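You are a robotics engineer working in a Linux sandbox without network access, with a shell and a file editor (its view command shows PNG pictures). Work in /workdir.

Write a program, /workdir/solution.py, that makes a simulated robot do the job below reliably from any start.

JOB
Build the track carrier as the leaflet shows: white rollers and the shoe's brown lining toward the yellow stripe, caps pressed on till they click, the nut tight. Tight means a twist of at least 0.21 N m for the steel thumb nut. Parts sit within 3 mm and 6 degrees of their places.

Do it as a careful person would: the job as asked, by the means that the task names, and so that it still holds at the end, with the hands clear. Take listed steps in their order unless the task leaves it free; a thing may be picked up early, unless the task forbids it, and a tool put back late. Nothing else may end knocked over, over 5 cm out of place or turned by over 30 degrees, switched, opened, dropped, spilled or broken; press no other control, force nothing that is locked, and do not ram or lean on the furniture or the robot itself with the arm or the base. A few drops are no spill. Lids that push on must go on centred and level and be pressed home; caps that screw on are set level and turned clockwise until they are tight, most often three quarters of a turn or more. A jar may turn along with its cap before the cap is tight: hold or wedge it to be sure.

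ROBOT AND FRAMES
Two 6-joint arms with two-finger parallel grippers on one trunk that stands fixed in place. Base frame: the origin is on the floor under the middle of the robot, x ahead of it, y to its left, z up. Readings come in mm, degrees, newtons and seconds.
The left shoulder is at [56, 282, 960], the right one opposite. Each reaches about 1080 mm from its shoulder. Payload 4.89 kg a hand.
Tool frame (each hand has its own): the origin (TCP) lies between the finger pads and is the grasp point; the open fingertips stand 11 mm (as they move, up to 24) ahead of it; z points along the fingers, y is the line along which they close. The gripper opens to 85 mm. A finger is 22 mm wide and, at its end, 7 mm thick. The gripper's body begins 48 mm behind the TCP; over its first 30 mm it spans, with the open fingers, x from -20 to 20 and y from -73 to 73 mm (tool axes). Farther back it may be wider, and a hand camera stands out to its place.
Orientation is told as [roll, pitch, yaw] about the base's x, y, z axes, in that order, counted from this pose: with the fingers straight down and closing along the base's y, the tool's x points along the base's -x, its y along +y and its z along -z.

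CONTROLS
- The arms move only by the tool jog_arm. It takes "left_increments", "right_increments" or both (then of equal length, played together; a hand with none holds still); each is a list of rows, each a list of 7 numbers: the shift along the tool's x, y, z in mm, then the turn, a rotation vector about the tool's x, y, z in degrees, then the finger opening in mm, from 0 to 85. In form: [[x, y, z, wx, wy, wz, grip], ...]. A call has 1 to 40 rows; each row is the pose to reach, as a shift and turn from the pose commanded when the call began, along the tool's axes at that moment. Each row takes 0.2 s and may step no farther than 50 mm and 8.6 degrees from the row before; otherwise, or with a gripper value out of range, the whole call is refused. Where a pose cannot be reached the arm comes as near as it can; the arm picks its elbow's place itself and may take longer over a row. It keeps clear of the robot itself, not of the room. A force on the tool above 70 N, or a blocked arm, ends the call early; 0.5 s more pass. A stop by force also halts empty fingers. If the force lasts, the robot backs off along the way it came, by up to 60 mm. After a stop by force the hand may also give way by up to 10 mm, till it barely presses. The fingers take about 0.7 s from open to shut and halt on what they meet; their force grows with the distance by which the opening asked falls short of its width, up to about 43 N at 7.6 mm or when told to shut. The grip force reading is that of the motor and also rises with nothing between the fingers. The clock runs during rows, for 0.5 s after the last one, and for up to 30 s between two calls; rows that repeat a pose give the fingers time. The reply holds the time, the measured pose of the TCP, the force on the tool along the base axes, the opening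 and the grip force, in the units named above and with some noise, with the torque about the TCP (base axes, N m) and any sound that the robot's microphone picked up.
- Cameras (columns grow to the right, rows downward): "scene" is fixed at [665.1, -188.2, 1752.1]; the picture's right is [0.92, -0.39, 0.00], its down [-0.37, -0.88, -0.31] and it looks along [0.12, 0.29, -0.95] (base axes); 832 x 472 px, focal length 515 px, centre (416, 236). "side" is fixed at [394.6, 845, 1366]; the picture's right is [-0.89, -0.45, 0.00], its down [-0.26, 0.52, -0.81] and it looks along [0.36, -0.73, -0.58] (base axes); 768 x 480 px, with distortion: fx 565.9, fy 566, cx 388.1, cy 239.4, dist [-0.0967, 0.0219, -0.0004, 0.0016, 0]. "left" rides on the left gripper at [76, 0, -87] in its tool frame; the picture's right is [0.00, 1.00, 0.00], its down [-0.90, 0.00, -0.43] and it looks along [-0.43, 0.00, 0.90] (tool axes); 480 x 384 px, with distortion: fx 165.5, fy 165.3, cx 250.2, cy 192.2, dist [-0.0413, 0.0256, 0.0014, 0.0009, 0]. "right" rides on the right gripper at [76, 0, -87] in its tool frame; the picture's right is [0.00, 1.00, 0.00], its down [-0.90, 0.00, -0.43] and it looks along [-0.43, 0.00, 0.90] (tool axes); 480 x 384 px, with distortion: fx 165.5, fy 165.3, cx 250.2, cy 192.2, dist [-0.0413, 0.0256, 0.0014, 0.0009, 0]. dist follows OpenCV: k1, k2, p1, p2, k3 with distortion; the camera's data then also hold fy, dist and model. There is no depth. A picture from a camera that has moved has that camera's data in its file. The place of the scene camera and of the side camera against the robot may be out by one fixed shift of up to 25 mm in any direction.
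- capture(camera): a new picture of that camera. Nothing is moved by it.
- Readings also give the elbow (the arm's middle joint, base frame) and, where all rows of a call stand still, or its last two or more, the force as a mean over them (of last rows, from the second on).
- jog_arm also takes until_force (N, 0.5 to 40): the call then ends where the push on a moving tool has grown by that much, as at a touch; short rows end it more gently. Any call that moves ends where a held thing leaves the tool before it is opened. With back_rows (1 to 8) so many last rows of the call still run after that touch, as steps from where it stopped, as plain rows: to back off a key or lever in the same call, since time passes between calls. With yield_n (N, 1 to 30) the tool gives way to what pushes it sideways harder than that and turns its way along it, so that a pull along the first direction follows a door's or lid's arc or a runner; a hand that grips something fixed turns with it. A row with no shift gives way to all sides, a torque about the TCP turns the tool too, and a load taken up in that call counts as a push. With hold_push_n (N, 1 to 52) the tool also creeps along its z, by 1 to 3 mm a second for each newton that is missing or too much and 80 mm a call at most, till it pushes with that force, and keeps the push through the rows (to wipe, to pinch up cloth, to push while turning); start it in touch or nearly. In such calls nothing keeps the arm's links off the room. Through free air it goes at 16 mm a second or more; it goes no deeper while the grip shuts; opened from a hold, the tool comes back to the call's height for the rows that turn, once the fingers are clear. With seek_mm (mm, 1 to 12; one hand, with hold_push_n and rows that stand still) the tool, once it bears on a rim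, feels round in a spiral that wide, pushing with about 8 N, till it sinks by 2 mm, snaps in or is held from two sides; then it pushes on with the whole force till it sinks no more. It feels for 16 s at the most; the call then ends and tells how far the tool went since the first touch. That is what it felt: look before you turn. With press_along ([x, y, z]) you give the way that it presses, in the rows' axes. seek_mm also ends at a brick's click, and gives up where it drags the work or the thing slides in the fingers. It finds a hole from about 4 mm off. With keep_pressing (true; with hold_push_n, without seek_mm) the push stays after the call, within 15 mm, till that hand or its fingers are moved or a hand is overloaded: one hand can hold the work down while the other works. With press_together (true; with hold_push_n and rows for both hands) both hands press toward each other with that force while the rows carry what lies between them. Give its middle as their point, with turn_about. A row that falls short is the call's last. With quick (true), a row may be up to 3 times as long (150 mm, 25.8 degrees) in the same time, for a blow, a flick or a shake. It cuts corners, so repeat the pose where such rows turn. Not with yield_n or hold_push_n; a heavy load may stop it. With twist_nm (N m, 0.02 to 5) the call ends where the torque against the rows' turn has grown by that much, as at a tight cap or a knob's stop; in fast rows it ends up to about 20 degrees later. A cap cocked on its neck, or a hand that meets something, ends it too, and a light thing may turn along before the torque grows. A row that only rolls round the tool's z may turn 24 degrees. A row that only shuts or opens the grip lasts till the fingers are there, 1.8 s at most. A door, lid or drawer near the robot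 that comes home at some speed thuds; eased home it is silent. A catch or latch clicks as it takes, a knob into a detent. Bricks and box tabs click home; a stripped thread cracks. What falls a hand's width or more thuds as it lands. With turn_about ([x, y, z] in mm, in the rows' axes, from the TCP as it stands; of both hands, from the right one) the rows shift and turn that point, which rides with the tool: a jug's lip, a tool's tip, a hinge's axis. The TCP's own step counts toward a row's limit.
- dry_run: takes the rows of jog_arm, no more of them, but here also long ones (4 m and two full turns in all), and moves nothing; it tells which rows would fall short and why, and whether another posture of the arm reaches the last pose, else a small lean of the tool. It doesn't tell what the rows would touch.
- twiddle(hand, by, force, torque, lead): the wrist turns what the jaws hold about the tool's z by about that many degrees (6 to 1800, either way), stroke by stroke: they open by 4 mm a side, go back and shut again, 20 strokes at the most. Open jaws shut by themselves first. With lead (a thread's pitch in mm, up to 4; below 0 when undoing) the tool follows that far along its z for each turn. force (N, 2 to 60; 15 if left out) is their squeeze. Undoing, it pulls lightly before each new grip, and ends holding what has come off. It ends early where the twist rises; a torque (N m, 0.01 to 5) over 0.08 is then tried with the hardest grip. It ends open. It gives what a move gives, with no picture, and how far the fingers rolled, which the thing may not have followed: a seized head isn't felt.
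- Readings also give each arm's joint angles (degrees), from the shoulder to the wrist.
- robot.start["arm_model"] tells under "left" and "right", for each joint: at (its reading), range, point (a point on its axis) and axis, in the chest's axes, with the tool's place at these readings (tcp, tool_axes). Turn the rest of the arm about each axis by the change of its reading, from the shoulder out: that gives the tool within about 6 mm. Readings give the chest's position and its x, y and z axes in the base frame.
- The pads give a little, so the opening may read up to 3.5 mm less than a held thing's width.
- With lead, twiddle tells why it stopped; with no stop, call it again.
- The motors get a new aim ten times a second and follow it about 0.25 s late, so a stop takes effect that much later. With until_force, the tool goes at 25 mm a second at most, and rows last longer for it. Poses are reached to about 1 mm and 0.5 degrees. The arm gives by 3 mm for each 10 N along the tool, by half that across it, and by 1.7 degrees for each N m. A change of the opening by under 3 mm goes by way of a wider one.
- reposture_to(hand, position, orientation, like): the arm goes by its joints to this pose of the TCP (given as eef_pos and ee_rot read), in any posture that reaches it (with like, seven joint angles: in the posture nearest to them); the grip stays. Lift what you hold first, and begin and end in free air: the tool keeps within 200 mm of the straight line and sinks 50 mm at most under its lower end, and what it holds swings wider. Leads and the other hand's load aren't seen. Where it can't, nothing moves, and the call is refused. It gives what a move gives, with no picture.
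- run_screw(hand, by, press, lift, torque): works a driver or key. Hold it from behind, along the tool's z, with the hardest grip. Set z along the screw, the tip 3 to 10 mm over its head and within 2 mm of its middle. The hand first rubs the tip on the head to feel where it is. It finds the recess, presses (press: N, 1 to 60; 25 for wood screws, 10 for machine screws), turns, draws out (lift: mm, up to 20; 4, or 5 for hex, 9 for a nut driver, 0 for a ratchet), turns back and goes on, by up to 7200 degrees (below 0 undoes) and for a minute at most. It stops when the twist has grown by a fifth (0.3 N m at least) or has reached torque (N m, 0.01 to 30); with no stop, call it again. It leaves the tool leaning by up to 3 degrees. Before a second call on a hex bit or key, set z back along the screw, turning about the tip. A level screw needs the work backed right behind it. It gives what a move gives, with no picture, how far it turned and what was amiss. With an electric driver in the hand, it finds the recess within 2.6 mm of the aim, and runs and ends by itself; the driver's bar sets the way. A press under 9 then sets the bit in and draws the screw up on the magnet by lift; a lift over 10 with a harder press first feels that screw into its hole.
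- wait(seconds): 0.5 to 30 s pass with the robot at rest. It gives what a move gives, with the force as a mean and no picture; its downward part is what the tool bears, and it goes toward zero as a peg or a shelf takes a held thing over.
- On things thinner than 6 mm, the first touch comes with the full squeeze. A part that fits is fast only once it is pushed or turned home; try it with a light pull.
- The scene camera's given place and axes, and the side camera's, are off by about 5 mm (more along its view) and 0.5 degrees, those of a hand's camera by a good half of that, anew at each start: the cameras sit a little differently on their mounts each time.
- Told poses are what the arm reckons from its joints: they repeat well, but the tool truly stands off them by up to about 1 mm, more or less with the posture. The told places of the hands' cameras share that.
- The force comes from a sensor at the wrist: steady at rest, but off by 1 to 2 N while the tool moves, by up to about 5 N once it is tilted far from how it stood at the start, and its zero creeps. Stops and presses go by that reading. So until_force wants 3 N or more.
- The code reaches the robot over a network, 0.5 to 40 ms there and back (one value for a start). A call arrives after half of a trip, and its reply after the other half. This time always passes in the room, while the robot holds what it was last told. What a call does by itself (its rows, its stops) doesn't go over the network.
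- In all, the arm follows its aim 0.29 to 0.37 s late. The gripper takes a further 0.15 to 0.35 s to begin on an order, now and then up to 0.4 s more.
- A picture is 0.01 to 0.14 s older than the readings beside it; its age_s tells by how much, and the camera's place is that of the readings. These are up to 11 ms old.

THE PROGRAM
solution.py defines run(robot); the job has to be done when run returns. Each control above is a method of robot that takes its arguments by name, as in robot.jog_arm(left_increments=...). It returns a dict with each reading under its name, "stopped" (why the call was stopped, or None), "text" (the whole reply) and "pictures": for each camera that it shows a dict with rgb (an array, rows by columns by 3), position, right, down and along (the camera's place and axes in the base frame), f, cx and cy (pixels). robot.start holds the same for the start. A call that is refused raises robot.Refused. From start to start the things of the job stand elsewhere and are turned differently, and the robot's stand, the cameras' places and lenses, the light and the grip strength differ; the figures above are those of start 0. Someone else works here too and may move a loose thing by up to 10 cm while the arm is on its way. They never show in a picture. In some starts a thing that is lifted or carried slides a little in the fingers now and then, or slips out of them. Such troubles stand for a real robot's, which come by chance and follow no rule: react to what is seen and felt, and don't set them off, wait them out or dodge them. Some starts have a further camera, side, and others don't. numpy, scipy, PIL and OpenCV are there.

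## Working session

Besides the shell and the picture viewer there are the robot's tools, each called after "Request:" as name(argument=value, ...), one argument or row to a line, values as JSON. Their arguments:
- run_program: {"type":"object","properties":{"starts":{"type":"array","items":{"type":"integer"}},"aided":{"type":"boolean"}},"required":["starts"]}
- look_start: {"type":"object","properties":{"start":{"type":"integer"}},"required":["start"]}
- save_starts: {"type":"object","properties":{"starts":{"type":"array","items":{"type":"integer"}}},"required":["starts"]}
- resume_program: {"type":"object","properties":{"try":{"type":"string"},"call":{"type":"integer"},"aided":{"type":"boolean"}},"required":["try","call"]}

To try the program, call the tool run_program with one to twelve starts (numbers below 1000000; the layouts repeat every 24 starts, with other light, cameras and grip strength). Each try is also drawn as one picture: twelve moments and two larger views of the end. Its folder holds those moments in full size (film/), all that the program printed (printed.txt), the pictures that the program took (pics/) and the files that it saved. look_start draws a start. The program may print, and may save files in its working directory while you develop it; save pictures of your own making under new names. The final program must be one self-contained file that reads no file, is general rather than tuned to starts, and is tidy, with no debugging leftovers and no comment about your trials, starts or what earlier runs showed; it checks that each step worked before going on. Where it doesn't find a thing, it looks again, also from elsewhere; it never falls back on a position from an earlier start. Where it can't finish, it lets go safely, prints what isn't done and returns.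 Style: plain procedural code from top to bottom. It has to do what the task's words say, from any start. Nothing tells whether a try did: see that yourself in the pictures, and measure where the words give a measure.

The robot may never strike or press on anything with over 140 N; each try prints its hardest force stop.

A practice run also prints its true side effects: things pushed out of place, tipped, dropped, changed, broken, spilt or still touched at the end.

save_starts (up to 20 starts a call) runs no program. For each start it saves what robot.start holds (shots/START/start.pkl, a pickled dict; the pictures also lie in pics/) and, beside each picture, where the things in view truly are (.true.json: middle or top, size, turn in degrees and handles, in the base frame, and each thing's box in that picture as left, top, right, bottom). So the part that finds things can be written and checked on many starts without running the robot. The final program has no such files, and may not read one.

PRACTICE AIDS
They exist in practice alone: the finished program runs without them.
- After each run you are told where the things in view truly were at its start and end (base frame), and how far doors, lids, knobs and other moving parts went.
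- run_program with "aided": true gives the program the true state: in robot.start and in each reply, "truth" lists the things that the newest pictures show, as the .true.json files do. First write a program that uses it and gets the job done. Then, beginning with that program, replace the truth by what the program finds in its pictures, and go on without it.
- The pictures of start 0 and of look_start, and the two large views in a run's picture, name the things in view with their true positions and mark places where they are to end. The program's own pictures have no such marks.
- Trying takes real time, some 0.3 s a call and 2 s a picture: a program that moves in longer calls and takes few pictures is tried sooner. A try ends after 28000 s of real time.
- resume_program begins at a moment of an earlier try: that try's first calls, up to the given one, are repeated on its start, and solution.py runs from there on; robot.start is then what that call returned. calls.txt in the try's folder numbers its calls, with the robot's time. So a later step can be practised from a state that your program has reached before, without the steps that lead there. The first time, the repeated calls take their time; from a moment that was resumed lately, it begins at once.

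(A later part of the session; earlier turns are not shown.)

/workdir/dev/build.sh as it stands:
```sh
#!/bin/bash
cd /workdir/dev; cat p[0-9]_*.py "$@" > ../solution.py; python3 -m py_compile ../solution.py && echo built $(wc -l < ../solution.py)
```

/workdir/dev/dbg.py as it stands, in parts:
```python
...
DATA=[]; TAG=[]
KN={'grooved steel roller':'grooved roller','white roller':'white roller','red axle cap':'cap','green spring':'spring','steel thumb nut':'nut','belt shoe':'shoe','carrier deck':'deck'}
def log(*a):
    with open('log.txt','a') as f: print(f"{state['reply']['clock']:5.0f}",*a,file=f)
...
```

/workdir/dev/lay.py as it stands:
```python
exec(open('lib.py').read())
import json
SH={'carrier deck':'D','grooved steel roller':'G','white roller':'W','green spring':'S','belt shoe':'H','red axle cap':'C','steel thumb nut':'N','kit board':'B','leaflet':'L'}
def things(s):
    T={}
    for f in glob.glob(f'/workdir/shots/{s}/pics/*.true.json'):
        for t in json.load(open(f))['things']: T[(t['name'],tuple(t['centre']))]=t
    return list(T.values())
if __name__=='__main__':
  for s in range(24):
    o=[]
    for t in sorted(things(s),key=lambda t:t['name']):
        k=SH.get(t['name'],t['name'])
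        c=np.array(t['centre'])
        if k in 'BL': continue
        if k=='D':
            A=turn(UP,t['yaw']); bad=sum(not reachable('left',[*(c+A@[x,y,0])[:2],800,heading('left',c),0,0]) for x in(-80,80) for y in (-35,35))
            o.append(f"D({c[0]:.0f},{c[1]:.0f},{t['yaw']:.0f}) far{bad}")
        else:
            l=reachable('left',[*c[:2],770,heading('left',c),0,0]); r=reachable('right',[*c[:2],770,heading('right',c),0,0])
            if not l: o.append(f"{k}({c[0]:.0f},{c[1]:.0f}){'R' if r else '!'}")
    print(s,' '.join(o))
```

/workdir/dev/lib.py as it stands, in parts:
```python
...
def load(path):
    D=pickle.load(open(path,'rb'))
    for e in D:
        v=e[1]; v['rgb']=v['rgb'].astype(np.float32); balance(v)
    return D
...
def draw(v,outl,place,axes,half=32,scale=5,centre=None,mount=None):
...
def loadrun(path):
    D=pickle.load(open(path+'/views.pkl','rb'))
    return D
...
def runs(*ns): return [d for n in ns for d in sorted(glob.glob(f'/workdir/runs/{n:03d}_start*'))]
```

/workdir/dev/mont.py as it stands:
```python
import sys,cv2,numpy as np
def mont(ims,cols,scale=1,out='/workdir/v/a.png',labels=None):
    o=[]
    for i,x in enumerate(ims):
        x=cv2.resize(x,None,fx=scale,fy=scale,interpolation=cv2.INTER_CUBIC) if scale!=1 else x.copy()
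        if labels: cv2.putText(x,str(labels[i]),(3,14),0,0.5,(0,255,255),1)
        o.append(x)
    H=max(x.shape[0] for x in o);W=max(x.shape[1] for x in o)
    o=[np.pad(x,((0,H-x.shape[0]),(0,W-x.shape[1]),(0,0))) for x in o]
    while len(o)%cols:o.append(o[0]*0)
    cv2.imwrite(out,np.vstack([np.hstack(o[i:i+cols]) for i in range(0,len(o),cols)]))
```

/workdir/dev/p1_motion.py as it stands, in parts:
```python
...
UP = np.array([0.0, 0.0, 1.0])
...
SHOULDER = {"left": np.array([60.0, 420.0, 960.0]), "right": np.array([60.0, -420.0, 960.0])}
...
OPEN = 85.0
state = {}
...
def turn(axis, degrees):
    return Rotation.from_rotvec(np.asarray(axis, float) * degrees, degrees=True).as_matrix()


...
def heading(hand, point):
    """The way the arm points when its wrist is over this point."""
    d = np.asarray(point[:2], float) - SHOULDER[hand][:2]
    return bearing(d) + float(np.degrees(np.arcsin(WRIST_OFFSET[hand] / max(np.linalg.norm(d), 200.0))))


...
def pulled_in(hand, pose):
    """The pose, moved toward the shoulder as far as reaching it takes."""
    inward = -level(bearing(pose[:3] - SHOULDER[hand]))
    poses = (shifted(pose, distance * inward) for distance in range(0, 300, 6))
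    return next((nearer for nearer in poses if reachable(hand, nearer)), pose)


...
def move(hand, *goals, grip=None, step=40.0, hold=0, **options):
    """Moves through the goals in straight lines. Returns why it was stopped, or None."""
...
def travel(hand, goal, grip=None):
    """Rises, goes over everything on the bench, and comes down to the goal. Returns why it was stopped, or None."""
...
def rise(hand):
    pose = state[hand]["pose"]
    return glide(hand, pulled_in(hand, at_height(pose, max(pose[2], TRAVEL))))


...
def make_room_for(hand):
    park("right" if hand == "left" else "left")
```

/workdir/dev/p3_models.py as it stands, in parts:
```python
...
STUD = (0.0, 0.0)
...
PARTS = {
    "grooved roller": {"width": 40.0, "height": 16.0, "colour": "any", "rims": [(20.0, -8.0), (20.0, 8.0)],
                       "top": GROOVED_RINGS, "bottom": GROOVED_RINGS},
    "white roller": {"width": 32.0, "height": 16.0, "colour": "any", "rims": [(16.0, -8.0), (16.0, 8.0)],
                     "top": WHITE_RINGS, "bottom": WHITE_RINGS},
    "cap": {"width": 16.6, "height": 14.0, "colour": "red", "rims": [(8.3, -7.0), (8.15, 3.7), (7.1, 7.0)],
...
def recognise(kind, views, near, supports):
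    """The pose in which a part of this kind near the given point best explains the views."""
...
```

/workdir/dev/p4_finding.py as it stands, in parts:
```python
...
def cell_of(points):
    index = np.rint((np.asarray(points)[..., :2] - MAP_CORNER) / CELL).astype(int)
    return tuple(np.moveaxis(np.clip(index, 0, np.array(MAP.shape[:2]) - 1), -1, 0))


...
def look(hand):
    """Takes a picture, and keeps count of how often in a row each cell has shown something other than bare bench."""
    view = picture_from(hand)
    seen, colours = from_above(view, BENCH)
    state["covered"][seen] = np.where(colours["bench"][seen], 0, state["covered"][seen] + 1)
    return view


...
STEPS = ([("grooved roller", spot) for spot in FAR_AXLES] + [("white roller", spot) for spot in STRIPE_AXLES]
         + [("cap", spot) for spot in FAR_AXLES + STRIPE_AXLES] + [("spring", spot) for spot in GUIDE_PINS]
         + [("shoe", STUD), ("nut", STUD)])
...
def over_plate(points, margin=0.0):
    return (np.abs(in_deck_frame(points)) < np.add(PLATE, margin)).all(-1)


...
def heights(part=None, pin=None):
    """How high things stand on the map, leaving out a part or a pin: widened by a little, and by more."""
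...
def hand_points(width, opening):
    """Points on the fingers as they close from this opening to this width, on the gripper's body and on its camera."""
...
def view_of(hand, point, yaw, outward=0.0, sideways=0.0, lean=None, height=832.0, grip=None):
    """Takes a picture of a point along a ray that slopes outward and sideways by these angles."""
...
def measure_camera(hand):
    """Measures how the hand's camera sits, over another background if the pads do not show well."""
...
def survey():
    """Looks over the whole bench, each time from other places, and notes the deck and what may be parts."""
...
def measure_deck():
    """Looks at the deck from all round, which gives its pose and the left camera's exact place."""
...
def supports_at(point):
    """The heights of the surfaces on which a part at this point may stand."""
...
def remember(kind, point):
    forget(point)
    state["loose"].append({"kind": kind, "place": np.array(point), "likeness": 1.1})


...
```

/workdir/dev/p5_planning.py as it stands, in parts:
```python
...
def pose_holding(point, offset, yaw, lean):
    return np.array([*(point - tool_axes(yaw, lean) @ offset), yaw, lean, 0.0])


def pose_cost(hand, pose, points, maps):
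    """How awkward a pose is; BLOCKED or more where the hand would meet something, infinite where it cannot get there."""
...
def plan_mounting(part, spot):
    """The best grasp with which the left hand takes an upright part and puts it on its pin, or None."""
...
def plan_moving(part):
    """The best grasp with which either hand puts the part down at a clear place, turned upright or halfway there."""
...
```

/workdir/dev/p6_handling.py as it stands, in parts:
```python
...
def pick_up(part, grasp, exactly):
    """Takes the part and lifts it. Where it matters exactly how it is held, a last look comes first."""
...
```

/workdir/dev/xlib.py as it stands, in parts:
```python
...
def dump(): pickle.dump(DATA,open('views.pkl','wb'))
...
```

View /workdir/v/a.png

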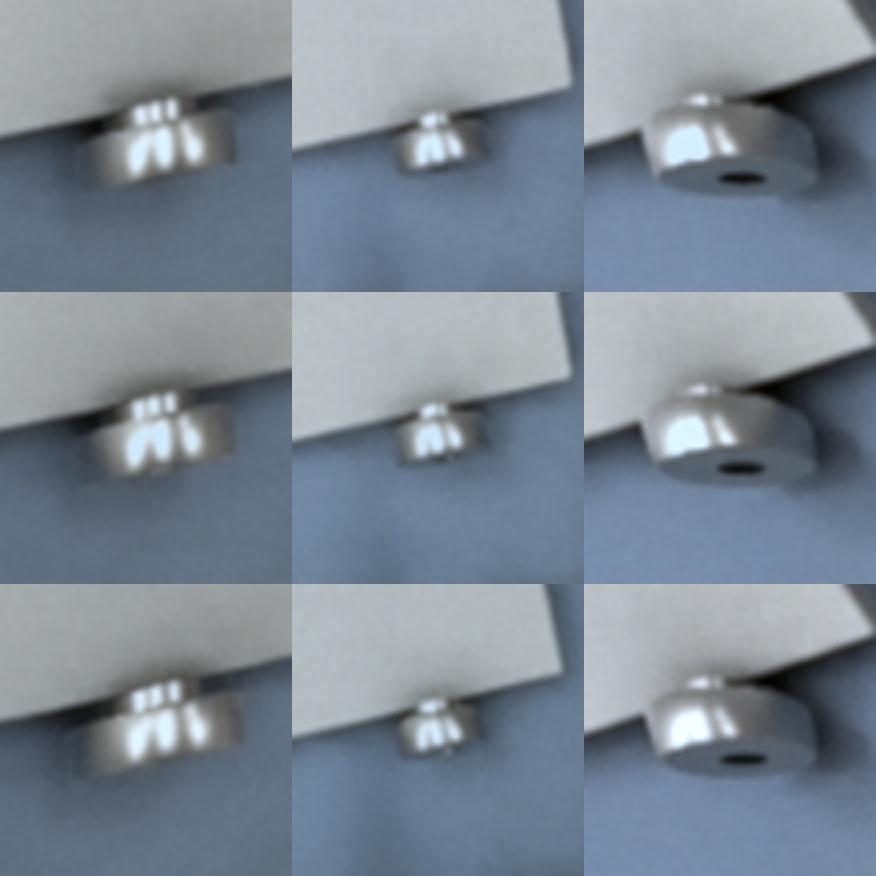

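```bash
cd /workdir/dev; cat t7.py t10.py x5.py x6.py; ls ../runs | sed 's/_start.*//' | uniq -c | tr '\n' ' '; du -sh ../runs; df -h /workdir | tail -1
```

```text
exec(open('lib.py').read())
from lay import things
def survey_test(r,show=False):
    D=loadrun(r); s=int(r.split('start')[-1])
    state.update(deck=None,loose=[],done=[],covered=np.full(MAP.shape[:2],2))
    views=[]; T={}
    for i,(tag,w,tr) in enumerate(D[:14]):
        if 'survey' not in tag: continue
        v=getv(D,i); views.append(v)
        seen,colours=from_above(v,BENCH)
        state["covered"][seen]=np.where(colours["bench"][seen],0,state["covered"][seen]+1)
        for t in tr: T[(t['name'],tuple(np.round(np.array(t['centre'])/10)))]=t
    state['deck'],m=spot_deck(views)
    L=off_the_deck(spot_parts(views,list(PARTS))); o=[]
    for k in PARTS:
        C=[np.array(t['centre']) for t in T.values() if KN.get(t['name'])==k]
        tp=[max([x['likeness'] for x in L if x['kind']==k and np.linalg.norm((x['place']-c)[:2])<(30 if k=='shoe' else 14)],default=0) for c in C]
        fp=[x['likeness'] for x in L if x['kind']==k and all(np.linalg.norm((x['place']-c)[:2])>(30 if k=='shoe' else 14) for c in C)]
        o.append(f"{k[:2]} {min(tp):.2f}/{max(fp,default=0):.2f}"+('!' if min(tp)<max(max(fp,default=0),.45) else ' '))
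    print(r.split('/')[-1].ljust(13),' '.join(o),'n>.35:',sum(x['likeness']>.35 for x in L))
    state['loose']=L
    if show:
        H=heights()[0]; im=cv2.applyColorMap(np.clip((H-740)*4,0,255).astype(np.uint8),cv2.COLORMAP_JET); im[~work_area()]//=2
        for x in L:
            if x['likeness']>.35:
                c=cell_of(x['place']); cv2.putText(im,x['kind'][0],(int(c[1])-3,int(c[0])+3),0,.35,(255,255,255))
        return im[::-1,::-1].copy()
if __name__=='__main__':
    ims=[survey_test(r,True) for r in runs(*map(int,sys.argv[1:]))]
    mont(ims[:12],3)
from lib import *
import re
rng=np.random.default_rng(0); R=[]; t0=time.time()
for d in runs(18)[::2]+runs(15)[2:4]:
    D=loadrun(d); L=open(d+'/log.txt').read()
    steps=[float(x) for x in re.findall(r'^ *(\d+) STEP \w',L,re.M)]
    for i,(t,w,tr) in enumerate(D):
        if not('line_up' in t or 'look_at_deck' in t) or (rng.random()<.6 and w['clock']<steps[-2]): continue
        T=[x for x in tr if 'deck' in x['name']]
        if not T: continue
        n=sum(s<w['clock']-1 for s in steps)-1; state['done']=STEPS[:n]; v=getv(D,i); k=STEPS[min(n,11)][0]
        held=bulk(k,v['tcp']+v['axes']@[0,0,19.],v['pose'][3]) if 'line_up' in t else ()
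        true=np.array([*T[0]['centre'][:2],PLATE_TOP,T[0]['yaw']]); row=[]
        for j in range(2):
            a=rng.uniform(0,360) if rng.random()<.6 else true[3]
            state['deck']=true+j*np.array([*(rng.uniform(8,100)*level(a)),rng.normal()*3])
            m=follow_deck(v,held); e=np.linalg.norm((state['deck']-true)[:2])+abs(wrap(state['deck'][3]-true[3]))
            row.append(2 if m is None else int(e>3))
            if row[-1]==1 or (row[-1] and not j): print(d[-8:],i,k,bool(held),j,m,state['deck']-true)
        R.append(row)
R=np.array(R); print(len(R),[np.bincount(R[:,j],minlength=3) for j in (0,1)],(time.time()-t0)/len(R)/2)

def log(*a):
    with open('log.txt','a') as f: print(f"{state['reply']['clock']:5.0f}",*a,file=f)
def truth():
    r=act('capture',camera='left'); t=r['truth']; t=t['things'] if isinstance(t,dict) else t
    log('TRUE',[(x['name'][:6],x.get('turn'),x['centre']) for x in t if x['name'] in('steel thumb nut','carrier deck')])
def show(tag,r=None):
    log(tag,measured('left')[2:4],'op',reading('left','opening'),'gf',reading('left','gripper_force'),'F',reading('left','ft_force'),'T',reading('left','wrist_torque'),r)
def run(robot):
    np.set_printoptions(precision=2,suppress=True,linewidth=200)
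    state.update(robot=robot,reply=robot.start,clicks=0)
    state['left']={'grip':float(reading('left','opening'))}; state['left']['pose']=measured('left')
    show('start'); log(robot.start['text'][-400:]); truth()
    home=state['left']['pose'].copy(); home[3]=heading('left',home); home[2]=823.
    for push,tw,off in ((0,.3,0),(2,.3,0),(2,.3,10),(2,.3,20),(1,.3,5),(0,.3,10),(0,.3,20),(4,.25,0),(2,.25,7)):
        h=home-[0,0,0,off,0,0]
        move('left',grip=39.); glide('left',h); move('left',grip=0.)
        k=dict(hold_push_n=float(push)) if push else {}
        r=move('left',*[h-[0,0,0,3*i,0,0] for i in range(1,11)],twist_nm=tw,**k); show(f'push {push} twist {tw} off {off}',r)
    move('left',grip=39.); glide('left',home); move('left',grip=0.)
    show('drag',move('left',shifted(home,[44,0,0]),step=4.,until_force=20.))
    move('left',grip=39.); rise('left')

def true_part(kind):
    t=[t for t in state['truth'] if KN.get(t['name'])==kind]
    return t[0] if t else None
def build():
    state['done']=STEPS[:11]
    for hand in SHOULDER: measure_camera(hand)
    survey(); measure_deck()
    part=find('nut'); rng=np.random.default_rng(1)
    for spot in [(10,36),(-20,-38),(25,0),(-65,5),(-30,20),(45,-25),(-5,-15),(60,30),(95,0),(0,45)]:
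        for _ in range(5):
            g=plan_mounting(part,STUD)
            if g is not None and pick_up(part,g,exactly=False): break
            g=plan_moving(part); log('plan cost',g and g['cost'])
            if g is None: return
            if pick_up(part,g,exactly=False): put_down(g); part=find('nut')
            else: return
        travel('left',at_height(pose_holding(on_deck(spot),g['offset'],g['put_yaw'],0.),TRAVEL)); move('left',grip=45.,hold=5)
        middle=on_deck(STUD); TAG.append('search')
        views=[view_of('left',middle,heading('left',middle)+yaw,out,height=860.,grip=OPEN) for yaw,out in ((-90,15),(0,15),(90,15))]
        TAG.pop(); follow_deck(views[1])
        ts=[t for v in views for t in DATA[v['n']][2] if 'nut' in t['name']]
        log('DROPPED',spot,views[0]['n'],ts[:1],in_deck_frame(np.array(ts[0]['centre'])) if ts else '')
        if not ts: return
        p=np.array(ts[0]['centre']); yaw=heading('left',p); TAG.append('close')
        views=[view_of('left',p,yaw,o,s) for o,s in ((0,40),(33,0),(0,-40))]; TAG.pop()
        part=recognise('nut',views,p+[4,-3,0],supports_at(p))
      1 003       4 004       1 005       8 006       1 007       1 008       1 009       1 010       1 011       6 012       1 013       1 014       8 015       1 016       1 017      12 018       1 019       8 020      12 021 4.2G	../runs
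/dev/vda        252G  5.9G   76G   8% /
```

```bash
cd /workdir/dev; cat > x8.py <<'E'

# practice harness: collects views of a part in odd postures
KIND='nut'
def truth_of(name):
    for tags,w,tr in DATA[::-1]:
        t=[t for t in tr if t['name']==name or KN.get(t['name'])==name]
        if t: return t
    return []
def build():
    for hand in SHOULDER: measure_camera(hand)
    survey(); measure_deck()
    boards={tuple(np.round(np.array(t['centre'])/30)):t for _,_,tr in DATA for t in tr if t['name']=='kit board'}
    boards=list(boards.values()); log(boards)
    rng=np.random.default_rng(int(abs(state['deck'][0])*1000))
    for n in range(11):
        ts=truth_of(KIND)
        if not ts: return
        p=np.array(ts[0]['centre'])
        spans={hand:np.linalg.norm((p-SHOULDER[hand])[:2]) for hand in SHOULDER}
        hand="left" if spans["left"]<max(spans["right"],950.0) else "right"
        if spans[hand]>1060 or p[2]<700: return
        yaw=heading(hand,p); q=np.array([*(p[:2]+rng.normal(size=2)*5),748.])
        make_room_for(hand); TAG.append('high')
        travel(hand,pulled_in(hand,np.array([q[0]-40+rng.uniform(-60,60),q[1]+rng.uniform(-90,90),930.,0,0 if q[0]<880 else 20,0])),grip=OPEN); look(hand)
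        TAG[-1]='close'
        views=[view_of(hand,q,yaw+dy,o,s,grip=OPEN) for dy,o,s in ((0,0,40),(0,33,0),(0,0,-40),(150,33,0),(75,10,0))]; TAG.pop()
        ts=truth_of(KIND); p=np.array(ts[0]['centre']); log('SAMPLE',views[0]['n'],ts[0])
        part=recognise(KIND,views[:3],p,supports_at(p)); remember(KIND,part['place'])
        g=plan_mounting(part,STUD) or plan_moving(part)
        if g is None: return
        if not pick_up(part,g,exactly=False): continue
        h=g['hand']; maps=heights()
        for _ in range(300):
            b=boards[rng.integers(len(boards))]; sz=np.array(b['size'][:2])/2; edge=rng.random()<.6
            if edge:
                ax=rng.integers(2); loc=rng.uniform(-1,1,2)*sz; loc[ax]=rng.choice([-1,1])*(sz[ax]+rng.uniform(1,9))
                at=np.array(b['centre'])+turn(UP,b['yaw'])@[*loc,0]
            else: at=np.array([rng.uniform(640,980),rng.uniform(-250,500),0])
            at[2]=760 if edge else 790
            lean=g['pose'][4] if edge else rng.uniform(-56,32)
            pose=pose_holding(at,g['offset'],heading(h,at)+rng.uniform(-150,150),lean)
            if pose_cost(h,pose,hand_points(28,45),maps)<20 and not over_plate(at,30) and at[0]>630 and maps[1][cell_of(at)]<749: break
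        travel(h,pose); move(h,grip=PARTS[KIND]['width']+14,hold=5); state['held']=None; rise(h); view_of(h,at,heading(h,at),height=900.,grip=OPEN)
    state['done']=STEPS
E
./build.sh dbg.py x8.py
```

```text
built 1597
```

Request:
run_program(
  starts=[169,193,217,241,190,214,170,173,174,180,183,187],
  aided=true,
)

```text
start 169: the program ran to its end; ended at 556 s after 301 calls; force stops 0; side effects: none; picture: runs/022_start169/film.png
truly, at the start (base frame, mm): carrier deck middle [885.0, 194.0, 773.0], turned -162.0 degrees; grooved steel roller middle [671.0, 245.0, 748.0], turned 53.0 degrees; grooved steel roller middle [896.0, 325.0, 748.0], turned 12.0 degrees; white roller middle [933.0, 524.0, 748.0], turned -32.0 degrees; white roller middle [616.0, 387.0, 748.0], turned -164.0 degrees; green spring middle [850.0, -58.0, 760.0], turned -49.0 degrees; green spring middle [739.0, 218.0, 752.0], turned -5.0 degrees; belt shoe middle [652.0, 65.0, 747.0], turned -41.0 degrees; red axle cap middle [852.0, -215.0, 747.0], turned -118.0 degrees; red axle cap middle [679.0, -28.0, 747.0], turned 108.0 degrees; red axle cap middle [907.0, -155.0, 747.0], turned 83.0 degrees; red axle cap middle [745.0, -195.0, 747.0], turned -160.0 degrees; steel thumb nut middle [945.0, 50.0, 752.0], turned -99.0 degrees; kit board middle [775.0, 390.0, 744.0], turned -90.0 degrees; kit board middle [859.0, 3.0, 744.0], turned -89.0 degrees
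truly, at the end (base frame, mm): carrier deck middle [885.0, 194.0, 773.0], turned -162.0 degrees; grooved steel roller middle [674.0, 249.0, 748.0], turned 53.0 degrees; grooved steel roller middle [896.0, 325.0, 748.0], turned 12.0 degrees; white roller middle [933.0, 524.0, 748.0], turned -32.0 degrees; white roller middle [616.0, 387.0, 748.0], turned -164.0 degrees; green spring middle [850.0, -58.0, 760.0], turned -49.0 degrees; green spring middle [739.0, 218.0, 752.0], turned -5.0 degrees; belt shoe middle [652.0, 65.0, 747.0], turned -41.0 degrees; red axle cap middle [852.0, -215.0, 747.0], turned -118.0 degrees; red axle cap middle [679.0, -28.0, 747.0], turned 108.0 degrees; red axle cap middle [907.0, -155.0, 747.0], turned 83.0 degrees; red axle cap middle [745.0, -195.0, 747.0], turned -160.0 degrees; steel thumb nut middle [789.0, -99.0, 754.0], turned 94.0 degrees; kit board middle [775.0, 390.0, 744.0], turned -90.0 degrees; blue sensor carton middle [695.0, -740.0, 749.0], turned -6.0 degrees; yellow bracket carton middle [800.0, -740.0, 749.0], turned 7.0 degrees
done 12

start 193: the program ran to its end; ended at 523 s after 293 calls; force stops 0; side effects: none; picture: runs/022_start193/film.png
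truly, at the start (base frame, mm): carrier deck middle [885.0, 194.0, 773.0], turned -162.0 degrees; grooved steel roller middle [671.0, 245.0, 748.0], turned 53.0 degrees; grooved steel roller middle [896.0, 325.0, 748.0], turned 12.0 degrees; white roller middle [933.0, 524.0, 748.0], turned -32.0 degrees; white roller middle [616.0, 387.0, 748.0], turned -164.0 degrees; green spring middle [850.0, -58.0, 760.0], turned -49.0 degrees; green spring middle [739.0, 218.0, 752.0], turned -5.0 degrees; belt shoe middle [652.0, 65.0, 747.0], turned -41.0 degrees; red axle cap middle [852.0, -215.0, 747.0], turned -118.0 degrees; red axle cap middle [679.0, -28.0, 747.0], turned 108.0 degrees; red axle cap middle [907.0, -155.0, 747.0], turned 83.0 degrees; red axle cap middle [745.0, -195.0, 747.0], turned -160.0 degrees; steel thumb nut middle [945.0, 50.0, 752.0], turned -99.0 degrees; kit board middle [775.0, 390.0, 744.0], turned -90.0 degrees; kit board middle [859.0, 3.0, 744.0], turned -89.0 degrees
truly, at the end (base frame, mm): carrier deck middle [885.0, 194.0, 773.0], turned -162.0 degrees; grooved steel roller middle [671.0, 245.0, 748.0], turned 53.0 degrees; grooved steel roller middle [896.0, 325.0, 748.0], turned 12.0 degrees; white roller middle [933.0, 524.0, 748.0], turned -32.0 degrees; white roller middle [616.0, 387.0, 748.0], turned -164.0 degrees; green spring middle [850.0, -57.0, 760.0], turned -50.0 degrees; green spring middle [739.0, 218.0, 752.0], turned -5.0 degrees; belt shoe middle [652.0, 65.0, 747.0], turned -41.0 degrees; red axle cap middle [852.0, -215.0, 747.0], turned -118.0 degrees; red axle cap middle [679.0, -28.0, 747.0], turned 108.0 degrees; red axle cap middle [907.0, -155.0, 747.0], turned 83.0 degrees; red axle cap middle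 [745.0, -195.0, 747.0], turned -160.0 degrees; steel thumb nut middle [723.0, 332.0, 755.0], turned -129.0 degrees; kit board middle [775.0, 390.0, 744.0], turned -90.0 degrees; blue sensor carton middle [695.0, -740.0, 749.0], turned -6.0 degrees; yellow bracket carton middle [800.0, -740.0, 749.0], turned 7.0 degrees
done 12

start 217: the program ran to its end; ended at 544 s after 301 calls; force stops 0; side effects: none; picture: runs/022_start217/film.png
truly, at the start (base frame, mm): carrier deck middle [885.0, 194.0, 773.0], turned -162.0 degrees; grooved steel roller middle [671.0, 245.0, 748.0], turned 53.0 degrees; grooved steel roller middle [896.0, 325.0, 748.0], turned 12.0 degrees; white roller middle [933.0, 524.0, 748.0], turned -32.0 degrees; white roller middle [616.0, 387.0, 748.0], turned -164.0 degrees; green spring middle [850.0, -58.0, 760.0], turned -49.0 degrees; green spring middle [739.0, 218.0, 752.0], turned -5.0 degrees; belt shoe middle [652.0, 65.0, 747.0], turned -41.0 degrees; red axle cap middle [852.0, -215.0, 747.0], turned -118.0 degrees; red axle cap middle [679.0, -28.0, 747.0], turned 108.0 degrees; red axle cap middle [907.0, -155.0, 747.0], turned 83.0 degrees; red axle cap middle [745.0, -195.0, 747.0], turned -160.0 degrees; steel thumb nut middle [945.0, 50.0, 752.0], turned -99.0 degrees; kit board middle [775.0, 390.0, 744.0], turned -90.0 degrees; kit board middle [859.0, 3.0, 744.0], turned -89.0 degrees
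truly, at the end (base frame, mm): carrier deck middle [881.0, 195.0, 773.0], turned -163.0 degrees; grooved steel roller middle [671.0, 245.0, 748.0], turned 53.0 degrees; grooved steel roller middle [896.0, 325.0, 748.0], turned 12.0 degrees; white roller middle [933.0, 524.0, 748.0], turned -32.0 degrees; white roller middle [616.0, 387.0, 748.0], turned -164.0 degrees; green spring middle [850.0, -58.0, 760.0], turned -49.0 degrees; green spring middle [729.0, 155.0, 752.0], turned 43.0 degrees; belt shoe middle [652.0, 65.0, 747.0], turned -41.0 degrees; red axle cap middle [852.0, -215.0, 747.0], turned -118.0 degrees; red axle cap middle [679.0, -28.0, 747.0], turned 108.0 degrees; red axle cap middle [907.0, -155.0, 747.0], turned 83.0 degrees; red axle cap middle [745.0, -195.0, 747.0], turned -160.0 degrees; steel thumb nut middle [731.0, 195.0, 747.0], turned 75.0 degrees; kit board middle [775.0, 390.0, 744.0], turned -90.0 degrees; blue sensor carton middle [695.0, -740.0, 749.0], turned -6.0 degrees; yellow bracket carton middle [800.0, -740.0, 749.0], turned 7.0 degrees
done 12

start 241: the program ran to its end; ended at 545 s after 303 calls; force stops 0; side effects: none; picture: runs/022_start241/film.png
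truly, at the start (base frame, mm): carrier deck middle [885.0, 194.0, 773.0], turned -162.0 degrees; grooved steel roller middle [671.0, 245.0, 748.0], turned 53.0 degrees; grooved steel roller middle [896.0, 325.0, 748.0], turned 12.0 degrees; white roller middle [933.0, 524.0, 748.0], turned -32.0 degrees; white roller middle [616.0, 387.0, 748.0], turned -164.0 degrees; green spring middle [850.0, -58.0, 760.0], turned -49.0 degrees; green spring middle [739.0, 218.0, 752.0], turned -5.0 degrees; belt shoe middle [652.0, 65.0, 747.0], turned -41.0 degrees; red axle cap middle [852.0, -215.0, 747.0], turned -118.0 degrees; red axle cap middle [679.0, -28.0, 747.0], turned 108.0 degrees; red axle cap middle [907.0, -155.0, 747.0], turned 83.0 degrees; red axle cap middle [745.0, -195.0, 747.0], turned -160.0 degrees; steel thumb nut middle [945.0, 50.0, 752.0], turned -99.0 degrees; kit board middle [859.0, 3.0, 744.0], turned -89.0 degrees; kit board middle [775.0, 390.0, 744.0], turned -90.0 degrees
truly, at the end (base frame, mm): carrier deck middle [885.0, 194.0, 773.0], turned -162.0 degrees; grooved steel roller middle [671.0, 245.0, 748.0], turned 53.0 degrees; grooved steel roller middle [896.0, 325.0, 748.0], turned 12.0 degrees; white roller middle [933.0, 524.0, 748.0], turned -32.0 degrees; white roller middle [616.0, 387.0, 748.0], turned -164.0 degrees; green spring middle [850.0, -58.0, 760.0], turned -49.0 degrees; green spring middle [739.0, 218.0, 752.0], turned -5.0 degrees; belt shoe middle [652.0, 65.0, 747.0], turned -41.0 degrees; red axle cap middle [852.0, -215.0, 747.0], turned -118.0 degrees; red axle cap middle [679.0, -28.0, 747.0], turned 108.0 degrees; red axle cap middle [907.0, -155.0, 747.0], turned 83.0 degrees; red axle cap middle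 [745.0, -195.0, 747.0], turned -160.0 degrees; steel thumb nut middle [684.0, 398.0, 748.0], turned 140.0 degrees; kit board middle [777.0, 390.0, 744.0], turned -90.0 degrees; blue sensor carton middle [695.0, -740.0, 749.0], turned -6.0 degrees; yellow bracket carton middle [800.0, -740.0, 749.0], turned 7.0 degrees
done 12

start 190: the program ran to its end; ended at 551 s after 296 calls; force stops 0; side effects: none; picture: runs/022_start190/film.png
truly, at the start (base frame, mm): carrier deck middle [835.0, 156.0, 773.0], turned 91.0 degrees; grooved steel roller middle [611.0, 364.0, 756.0], turned 71.0 degrees; grooved steel roller middle [742.0, 570.0, 748.0], turned -180.0 degrees; white roller middle [873.0, 531.0, 748.0], turned -80.0 degrees; white roller middle [702.0, 236.0, 748.0], turned -52.0 degrees; green spring middle [662.0, -87.0, 752.0], turned 180.0 degrees; green spring middle [929.0, 43.0, 752.0], turned -143.0 degrees; belt shoe middle [672.0, 127.0, 747.0], turned -96.0 degrees; red axle cap middle [604.0, 16.0, 747.0], turned -38.0 degrees; red axle cap middle [838.0, -133.0, 755.0], turned -9.0 degrees; red axle cap middle [694.0, -187.0, 747.0], turned 170.0 degrees; red axle cap middle [889.0, -216.0, 747.0], turned -170.0 degrees; steel thumb nut middle [686.0, -15.0, 751.0], turned 99.0 degrees; kit board middle [772.0, -71.0, 744.0], turned -91.0 degrees; kit board middle [688.0, 426.0, 744.0], turned -97.0 degrees
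truly, at the end (base frame, mm): carrier deck middle [835.0, 156.0, 773.0], turned 91.0 degrees; grooved steel roller middle [611.0, 364.0, 756.0], turned 71.0 degrees; grooved steel roller middle [742.0, 570.0, 748.0], turned -180.0 degrees; white roller middle [873.0, 531.0, 748.0], turned -80.0 degrees; white roller middle [702.0, 236.0, 748.0], turned -52.0 degrees; green spring middle [661.0, -88.0, 752.0], turned 180.0 degrees; green spring middle [929.0, 43.0, 752.0], turned -143.0 degrees; belt shoe middle [672.0, 127.0, 747.0], turned -96.0 degrees; red axle cap middle [604.0, 16.0, 747.0], turned -38.0 degrees; red axle cap middle [838.0, -133.0, 755.0], turned -9.0 degrees; red axle cap middle [694.0, -187.0, 747.0], turned 170.0 degrees; red axle cap middle [889.0, -216.0, 747.0], turned -170.0 degrees; steel thumb nut middle [809.0, 22.0, 752.0], turned 116.0 degrees; kit board middle [688.0, 426.0, 744.0], turned -97.0 degrees; blue sensor carton middle [695.0, -690.0, 749.0], turned -6.0 degrees; yellow bracket carton middle [800.0, -690.0, 749.0], turned 7.0 degrees
truly, parts that move: brown mailer left inner wall turns from 90 (shut) to 0 (open) degrees: 0 at the start, 0 to 0 on the way, 0 at the end
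done 12

start 214: the program ran to its end; ended at 554 s after 304 calls; force stops 0; side effects: none; picture: runs/022_start214/film.png
truly, at the start (base frame, mm): carrier deck middle [835.0, 156.0, 773.0], turned 91.0 degrees; grooved steel roller middle [611.0, 364.0, 756.0], turned 71.0 degrees; grooved steel roller middle [742.0, 570.0, 748.0], turned -180.0 degrees; white roller middle [873.0, 531.0, 748.0], turned -80.0 degrees; white roller middle [702.0, 236.0, 748.0], turned -52.0 degrees; green spring middle [662.0, -87.0, 752.0], turned 180.0 degrees; green spring middle [929.0, 43.0, 752.0], turned -143.0 degrees; belt shoe middle [672.0, 127.0, 747.0], turned -96.0 degrees; red axle cap middle [604.0, 16.0, 747.0], turned -38.0 degrees; red axle cap middle [838.0, -133.0, 755.0], turned -9.0 degrees; red axle cap middle [694.0, -187.0, 747.0], turned 170.0 degrees; red axle cap middle [889.0, -216.0, 747.0], turned -170.0 degrees; steel thumb nut middle [686.0, -15.0, 751.0], turned 99.0 degrees; kit board middle [688.0, 426.0, 744.0], turned -97.0 degrees; kit board middle [772.0, -71.0, 744.0], turned -91.0 degrees
truly, at the end (base frame, mm): carrier deck middle [835.0, 156.0, 773.0], turned 91.0 degrees; grooved steel roller middle [611.0, 364.0, 756.0], turned 71.0 degrees; grooved steel roller middle [742.0, 570.0, 748.0], turned -180.0 degrees; white roller middle [873.0, 531.0, 748.0], turned -80.0 degrees; white roller middle [702.0, 236.0, 748.0], turned -52.0 degrees; green spring middle [659.0, -88.0, 752.0], turned -178.0 degrees; green spring middle [929.0, 43.0, 752.0], turned -143.0 degrees; belt shoe middle [668.0, 128.0, 747.0], turned -101.0 degrees; red axle cap middle [604.0, 16.0, 747.0], turned -38.0 degrees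; red axle cap middle [838.0, -133.0, 755.0], turned -9.0 degrees; red axle cap middle [694.0, -187.0, 747.0], turned 170.0 degrees; red axle cap middle [889.0, -216.0, 747.0], turned -170.0 degrees; steel thumb nut middle [862.0, -40.0, 752.0], turned 48.0 degrees; kit board middle [688.0, 426.0, 744.0], turned -97.0 degrees; blue sensor carton middle [695.0, -690.0, 749.0], turned -6.0 degrees; yellow bracket carton middle [800.0, -690.0, 749.0], turned 7.0 degrees
done 12

start 170: the program ran to its end; ended at 520 s after 295 calls; force stops 0; side effects: none; picture: runs/022_start170/film.png
truly, at the start (base frame, mm): carrier deck middle [860.0, 18.0, 773.0], turned 5.0 degrees; grooved steel roller middle [948.0, 188.0, 748.0], turned 101.0 degrees; grooved steel roller middle [941.0, 363.0, 748.0], turned 134.0 degrees; white roller middle [878.0, 501.0, 748.0], turned -50.0 degrees; white roller middle [886.0, 158.0, 748.0], turned -105.0 degrees; green spring middle [772.0, -157.0, 752.0], turned -29.0 degrees; green spring middle [823.0, -98.0, 752.0], turned 110.0 degrees; belt shoe middle [704.0, 94.0, 747.0], turned 96.0 degrees; red axle cap middle [798.0, 166.0, 747.0], turned 115.0 degrees; red axle cap middle [907.0, -123.0, 755.0], turned 10.0 degrees; red axle cap middle [839.0, 159.0, 747.0], turned 167.0 degrees; red axle cap middle [937.0, -217.0, 755.0], turned 170.0 degrees; steel thumb nut middle [656.0, 4.0, 747.0], turned -68.0 degrees; kit board middle [825.0, 340.0, 744.0], turned -90.0 degrees; kit board middle [957.0, -188.0, 744.0], turned -101.0 degrees
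truly, at the end (base frame, mm): carrier deck middle [860.0, 18.0, 773.0], turned 5.0 degrees; grooved steel roller middle [948.0, 188.0, 748.0], turned 101.0 degrees; grooved steel roller middle [941.0, 363.0, 748.0], turned 134.0 degrees; white roller middle [878.0, 501.0, 748.0], turned -50.0 degrees; white roller middle [886.0, 158.0, 748.0], turned -105.0 degrees; green spring middle [772.0, -157.0, 752.0], turned -29.0 degrees; green spring middle [823.0, -98.0, 752.0], turned 110.0 degrees; belt shoe middle [704.0, 94.0, 747.0], turned 96.0 degrees; red axle cap middle [798.0, 166.0, 747.0], turned 115.0 degrees; red axle cap middle [907.0, -123.0, 755.0], turned 10.0 degrees; red axle cap middle [839.0, 159.0, 747.0], turned 167.0 degrees; red axle cap middle [946.0, -210.0, 755.0], turned 161.0 degrees; steel thumb nut middle [914.0, 279.0, 749.0], turned -127.0 degrees; kit board middle [825.0, 340.0, 744.0], turned -90.0 degrees; blue sensor carton middle [745.0, -790.0, 749.0], turned -6.0 degrees; yellow bracket carton middle [850.0, -790.0, 749.0], turned 7.0 degrees
done 12

start 173: the program ran to its end; ended at 249 s after 141 calls; force stops 0; side effects: none; picture: runs/022_start173/film.png
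truly, at the start (base frame, mm): carrier deck middle [846.0, 109.0, 773.0], turned -94.0 degrees; grooved steel roller middle [739.0, 174.0, 748.0], turned -102.0 degrees; grooved steel roller middle [758.0, 276.0, 756.0], turned -41.0 degrees; white roller middle [718.0, 54.0, 748.0], turned 32.0 degrees; white roller middle [921.0, 468.0, 748.0], turned -44.0 degrees; green spring middle [801.0, -80.0, 760.0], turned -58.0 degrees; green spring middle [659.0, -143.0, 752.0], turned 103.0 degrees; belt shoe middle [663.0, -37.0, 747.0], turned -100.0 degrees; red axle cap middle [685.0, 134.0, 747.0], turned 15.0 degrees; red axle cap middle [1001.0, -225.0, 747.0], turned -79.0 degrees; red axle cap middle [954.0, -33.0, 747.0], turned -20.0 degrees; red axle cap middle [951.0, 166.0, 747.0], turned -16.0 degrees; steel thumb nut middle [874.0, -173.0, 755.0], turned -86.0 degrees; kit board middle [809.0, -111.0, 744.0], turned -92.0 degrees; kit board middle [816.0, 342.0, 744.0], turned -95.0 degrees
truly, at the end (base frame, mm): carrier deck middle [846.0, 109.0, 773.0], turned -94.0 degrees; grooved steel roller middle [739.0, 174.0, 748.0], turned -102.0 degrees; grooved steel roller middle [758.0, 276.0, 756.0], turned -41.0 degrees; white roller middle [718.0, 54.0, 748.0], turned 32.0 degrees; white roller middle [921.0, 468.0, 748.0], turned -44.0 degrees; green spring middle [801.0, -80.0, 760.0], turned -58.0 degrees; green spring middle [662.0, -144.0, 752.0], turned 103.0 degrees; belt shoe middle [663.0, -37.0, 747.0], turned -100.0 degrees; red axle cap middle [685.0, 134.0, 747.0], turned 15.0 degrees; red axle cap middle [1001.0, -225.0, 747.0], turned -79.0 degrees; red axle cap middle [954.0, -33.0, 747.0], turned -20.0 degrees; red axle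 cap middle [951.0, 166.0, 747.0], turned -16.0 degrees; steel thumb nut middle [1248.0, -524.0, 747.0], turned -151.0 degrees; kit board middle [816.0, 342.0, 744.0], turned -95.0 degrees; blue sensor carton middle [745.0, -790.0, 749.0], turned -6.0 degrees; yellow bracket carton middle [850.0, -790.0, 749.0], turned 7.0 degrees
Not done: grooved roller at (-80.0, 34.0)
Not done: grooved roller at (80.0, 34.0)
Not done: white roller at (-80.0, -34.0)
Not done: white roller at (80.0, -34.0)
Not done: cap at (-80.0, 34.0)
Not done: cap at (80.0, 34.0)
Not done: cap at (-80.0, -34.0)
Not done: cap at (80.0, -34.0)
Not done: spring at (-35.0, 0.0)
Not done: spring at (35.0, 0.0)
Not done: shoe at (0.0, 0.0)
Not done: nut at (0.0, 0.0)
done 0

start 174: the program ran to its end; ended at 526 s after 294 calls; force stops 0; side effects: none; picture: runs/022_start174/film.png
truly, at the start (base frame, mm): carrier deck middle [794.0, 109.0, 773.0], turned -90.0 degrees; grooved steel roller middle [662.0, 323.0, 748.0], turned -109.0 degrees; grooved steel roller middle [757.0, 257.0, 748.0], turned 110.0 degrees; white roller middle [816.0, 546.0, 748.0], turned 151.0 degrees; white roller middle [627.0, 212.0, 748.0], turned 34.0 degrees; green spring middle [661.0, -138.0, 752.0], turned 124.0 degrees; green spring middle [815.0, 267.0, 752.0], turned 100.0 degrees; belt shoe middle [898.0, 247.0, 747.0], turned -101.0 degrees; red axle cap middle [648.0, 142.0, 747.0], turned -129.0 degrees; red axle cap middle [911.0, 30.0, 747.0], turned 141.0 degrees; red axle cap middle [851.0, -239.0, 747.0], turned -117.0 degrees; red axle cap middle [801.0, -276.0, 747.0], turned 159.0 degrees; steel thumb nut middle [700.0, -259.0, 747.0], turned -175.0 degrees; kit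 board middle [775.0, 390.0, 744.0], turned -90.0 degrees; kit board middle [801.0, -131.0, 744.0], turned -87.0 degrees
truly, at the end (base frame, mm): carrier deck middle [794.0, 109.0, 773.0], turned -90.0 degrees; grooved steel roller middle [662.0, 323.0, 748.0], turned -109.0 degrees; grooved steel roller middle [757.0, 257.0, 748.0], turned 110.0 degrees; white roller middle [816.0, 546.0, 748.0], turned 151.0 degrees; white roller middle [627.0, 212.0, 748.0], turned 34.0 degrees; green spring middle [661.0, -138.0, 752.0], turned 124.0 degrees; green spring middle [815.0, 267.0, 752.0], turned 100.0 degrees; belt shoe middle [898.0, 251.0, 747.0], turned -101.0 degrees; red axle cap middle [648.0, 142.0, 747.0], turned -129.0 degrees; red axle cap middle [911.0, 30.0, 747.0], turned 141.0 degrees; red axle cap middle [851.0, -240.0, 747.0], turned -117.0 degrees; red axle cap middle [801.0, -276.0, 747.0], turned 159.0 degrees; steel thumb nut middle [783.0, -231.0, 747.0], turned -178.0 degrees; kit board middle [775.0, 390.0, 744.0], turned -90.0 degrees; blue sensor carton middle [695.0, -740.0, 749.0], turned -6.0 degrees; yellow bracket carton middle [800.0, -740.0, 749.0], turned 7.0 degrees
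done 12

start 180: the program ran to its end; ended at 481 s after 283 calls; force stops 0; side effects: none; picture: runs/022_start180/film.png
truly, at the start (base frame, mm): carrier deck middle [832.0, 122.0, 773.0], turned 92.0 degrees; grooved steel roller middle [695.0, 135.0, 748.0], turned 75.0 degrees; grooved steel roller middle [913.0, 483.0, 748.0], turned -44.0 degrees; white roller middle [598.0, 129.0, 748.0], turned -17.0 degrees; white roller middle [690.0, 468.0, 748.0], turned 25.0 degrees; green spring middle [628.0, 207.0, 752.0], turned -123.0 degrees; green spring middle [816.0, -266.0, 760.0], turned 46.0 degrees; belt shoe middle [694.0, 40.0, 747.0], turned 97.0 degrees; red axle cap middle [623.0, -114.0, 747.0], turned 31.0 degrees; red axle cap middle [821.0, -45.0, 747.0], turned 176.0 degrees; red axle cap middle [871.0, -139.0, 747.0], turned -75.0 degrees; red axle cap middle [830.0, -116.0, 755.0], turned -1.0 degrees; steel thumb nut middle [689.0, -137.0, 755.0], turned -102.0 degrees; kit board middle [756.0, -178.0, 744.0], turned -97.0 degrees; kit board middle [775.0, 340.0, 744.0], turned -90.0 degrees
truly, at the end (base frame, mm): carrier deck middle [782.0, 90.0, 773.0], turned 93.0 degrees; grooved steel roller middle [695.0, 135.0, 748.0], turned 75.0 degrees; grooved steel roller middle [913.0, 483.0, 748.0], turned -44.0 degrees; white roller middle [598.0, 129.0, 748.0], turned -17.0 degrees; white roller middle [718.0, 496.0, 748.0], turned 6.0 degrees; green spring middle [628.0, 207.0, 752.0], turned -123.0 degrees; green spring middle [816.0, -266.0, 760.0], turned 46.0 degrees; belt shoe middle [694.0, 40.0, 747.0], turned 97.0 degrees; red axle cap middle [623.0, -114.0, 747.0], turned 31.0 degrees;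 red axle cap middle [821.0, -45.0, 747.0], turned 176.0 degrees; red axle cap middle [871.0, -139.0, 747.0], turned -75.0 degrees; red axle cap middle [830.0, -116.0, 755.0], turned -1.0 degrees; steel thumb nut middle [782.0, 427.0, 751.0], turned 148.0 degrees; kit board middle [775.0, 339.0, 744.0], turned -90.0 degrees; blue sensor carton middle [695.0, -790.0, 749.0], turned -6.0 degrees; yellow bracket carton middle [800.0, -790.0, 749.0], turned 7.0 degrees
done 12

start 183: the program ran to its end; ended at 512 s after 285 calls; force stops 0; side effects: none; picture: runs/022_start183/film.png
truly, at the start (base frame, mm): carrier deck middle [793.0, 134.0, 773.0], turned -90.0 degrees; grooved steel roller middle [704.0, 313.0, 754.0], turned -118.0 degrees; grooved steel roller middle [892.0, 173.0, 748.0], turned 170.0 degrees; white roller middle [633.0, 292.0, 748.0], turned -144.0 degrees; white roller middle [892.0, 249.0, 748.0], turned 50.0 degrees; green spring middle [684.0, 235.0, 752.0], turned -14.0 degrees; green spring middle [898.0, -157.0, 752.0], turned 143.0 degrees; belt shoe middle [689.0, 80.0, 747.0], turned -90.0 degrees; red axle cap middle [891.0, 63.0, 747.0], turned 19.0 degrees; red axle cap middle [851.0, -94.0, 755.0], turned -34.0 degrees; red axle cap middle [694.0, -253.0, 747.0], turned -175.0 degrees; red axle cap middle [667.0, -82.0, 747.0], turned -86.0 degrees; steel thumb nut middle [775.0, -30.0, 755.0], turned 135.0 degrees; kit board middle [786.0, 361.0, 744.0], turned -82.0 degrees; kit board middle [781.0, -94.0, 744.0], turned -100.0 degrees
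truly, at the end (base frame, mm): carrier deck middle [793.0, 134.0, 773.0], turned -90.0 degrees; grooved steel roller middle [704.0, 313.0, 754.0], turned -118.0 degrees; grooved steel roller middle [892.0, 173.0, 748.0], turned 170.0 degrees; white roller middle [633.0, 292.0, 748.0], turned -144.0 degrees; white roller middle [892.0, 249.0, 748.0], turned 50.0 degrees; green spring middle [684.0, 235.0, 752.0], turned -14.0 degrees; green spring middle [898.0, -157.0, 752.0], turned 143.0 degrees; belt shoe middle [689.0, 80.0, 747.0], turned -90.0 degrees; red axle cap middle [891.0, 63.0, 747.0], turned 19.0 degrees; red axle cap middle [851.0, -94.0, 755.0], turned -34.0 degrees; red axle cap middle [694.0, -253.0, 747.0], turned -175.0 degrees; red axle cap middle [667.0, -82.0, 747.0], turned -86.0 degrees; steel thumb nut middle [725.0, 461.0, 747.0], turned -178.0 degrees; kit board middle [786.0, 361.0, 744.0], turned -82.0 degrees; blue sensor carton middle [695.0, -740.0, 749.0], turned -6.0 degrees; yellow bracket carton middle [800.0, -740.0, 749.0], turned 7.0 degrees
done 12

start 187: the program ran to its end; ended at 540 s after 305 calls; force stops 0; side effects: none; picture: runs/022_start187/film.png
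truly, at the start (base frame, mm): carrier deck middle [888.0, 80.0, 773.0], turned 32.0 degrees; grooved steel roller middle [809.0, 338.0, 756.0], turned 180.0 degrees; grooved steel roller middle [939.0, 387.0, 748.0], turned -32.0 degrees; white roller middle [875.0, 433.0, 748.0], turned 173.0 degrees; white roller middle [910.0, 272.0, 748.0], turned -177.0 degrees; green spring middle [940.0, -215.0, 748.0], turned -92.0 degrees; green spring middle [887.0, -206.0, 760.0], turned 89.0 degrees; belt shoe middle [690.0, 170.0, 747.0], turned 27.0 degrees; red axle cap middle [996.0, -212.0, 747.0], turned 36.0 degrees; red axle cap middle [642.0, -88.0, 747.0], turned -1.0 degrees; red axle cap middle [724.0, -3.0, 747.0], turned -96.0 degrees; red axle cap middle [980.0, -80.0, 747.0], turned 148.0 degrees; steel thumb nut middle [792.0, -69.0, 755.0], turned -156.0 degrees; kit board middle [746.0, 324.0, 744.0], turned -91.0 degrees; kit board middle [835.0, -140.0, 744.0], turned -90.0 degrees
truly, at the end (base frame, mm): carrier deck middle [888.0, 80.0, 773.0], turned 32.0 degrees; grooved steel roller middle [809.0, 338.0, 756.0], turned 180.0 degrees; grooved steel roller middle [939.0, 387.0, 748.0], turned -32.0 degrees; white roller middle [875.0, 433.0, 748.0], turned 173.0 degrees; white roller middle [910.0, 272.0, 748.0], turned -177.0 degrees; green spring middle [940.0, -215.0, 748.0], turned -92.0 degrees; green spring middle [887.0, -206.0, 760.0], turned 89.0 degrees; belt shoe middle [690.0, 170.0, 747.0], turned 27.0 degrees; red axle cap middle [996.0, -212.0, 747.0], turned 36.0 degrees; red axle cap middle [642.0, -88.0, 747.0], turned -1.0 degrees; red axle cap middle [724.0, -3.0, 747.0], turned -96.0 degrees; red axle cap middle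 [980.0, -80.0, 747.0], turned 148.0 degrees; steel thumb nut middle [752.0, 413.0, 749.0], turned -121.0 degrees; kit board middle [746.0, 324.0, 744.0], turned -92.0 degrees; blue sensor carton middle [745.0, -790.0, 749.0], turned -6.0 degrees; yellow bracket carton middle [850.0, -790.0, 749.0], turned 7.0 degrees
done 12
```

```bash
cd /workdir/dev; cat > n1.py <<'E'
from lib import *
import re
S=[]
for d in runs(22):
    D=loadrun(d)
    for m in re.finditer(r'SAMPLE (\d+) (\{.*\})',open(d+'/log.txt').read()):
        i=int(m.group(1)); t=eval(m.group(2))
        if 'high' not in D[i-1][0]: print('?'); continue
        S.append(dict(run=d[-3:],i=i,t=t,views=[D[j][1] for j in range(i-1,i+5)],all=D[i][2]))
pickle.dump(S,open('nuts.pkl','wb'))
print(len(S),sorted(s['t']['tilt'] for s in S))
E
python n1.py; cat > n2.py <<'E'
from lib import *
S=pickle.load(open('nuts.pkl','rb'))
def V(w):
    v=dict(w); v['rgb']=cv2.imdecode(w['jpg'],1).astype(np.float32); state[v['hand']]['mount']=v['mount']; return v
if __name__=='__main__':
    odd=[s for s in S if 3<s['t']['tilt']<177]; ims=[]; lab=[]
    for s in odd[::len(odd)//18][:18]:
        for w in s['views'][1:4]:
            ims.append(draw(V(w),lambda e:[],np.array(s['t']['centre']),np.eye(3),half=28,scale=2)); lab.append(s['t']['tilt'])
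    mont(ims,9,labels=lab)
E
python n2.py
```

```text
125 [0, 0, 0, 0, 0, 0, 0, 0, 0, 0, 0, 0, 0, 0, 0, 0, 0, 0, 0, 13, 13, 13, 14, 14, 14, 14, 14, 15, 15, 15, 15, 33, 33, 33, 34, 34, 34, 35, 35, 36, 36, 36, 37, 38, 38, 39, 39, 40, 40, 40, 41, 41, 45, 45, 45, 45, 46, 47, 48, 48, 90, 90, 90, 90, 90, 90, 90, 90, 90, 151, 153, 153, 154, 155, 155, 155, 156, 156, 157, 157, 158, 158, 159, 159, 160, 160, 161, 161, 161, 162, 163, 163, 163, 180, 180, 180, 180, 180, 180, 180, 180, 180, 180, 180, 180, 180, 180, 180, 180, 180, 180, 180, 180, 180, 180, 180, 180, 180, 180, 180, 180, 180, 180, 180, 180]
```

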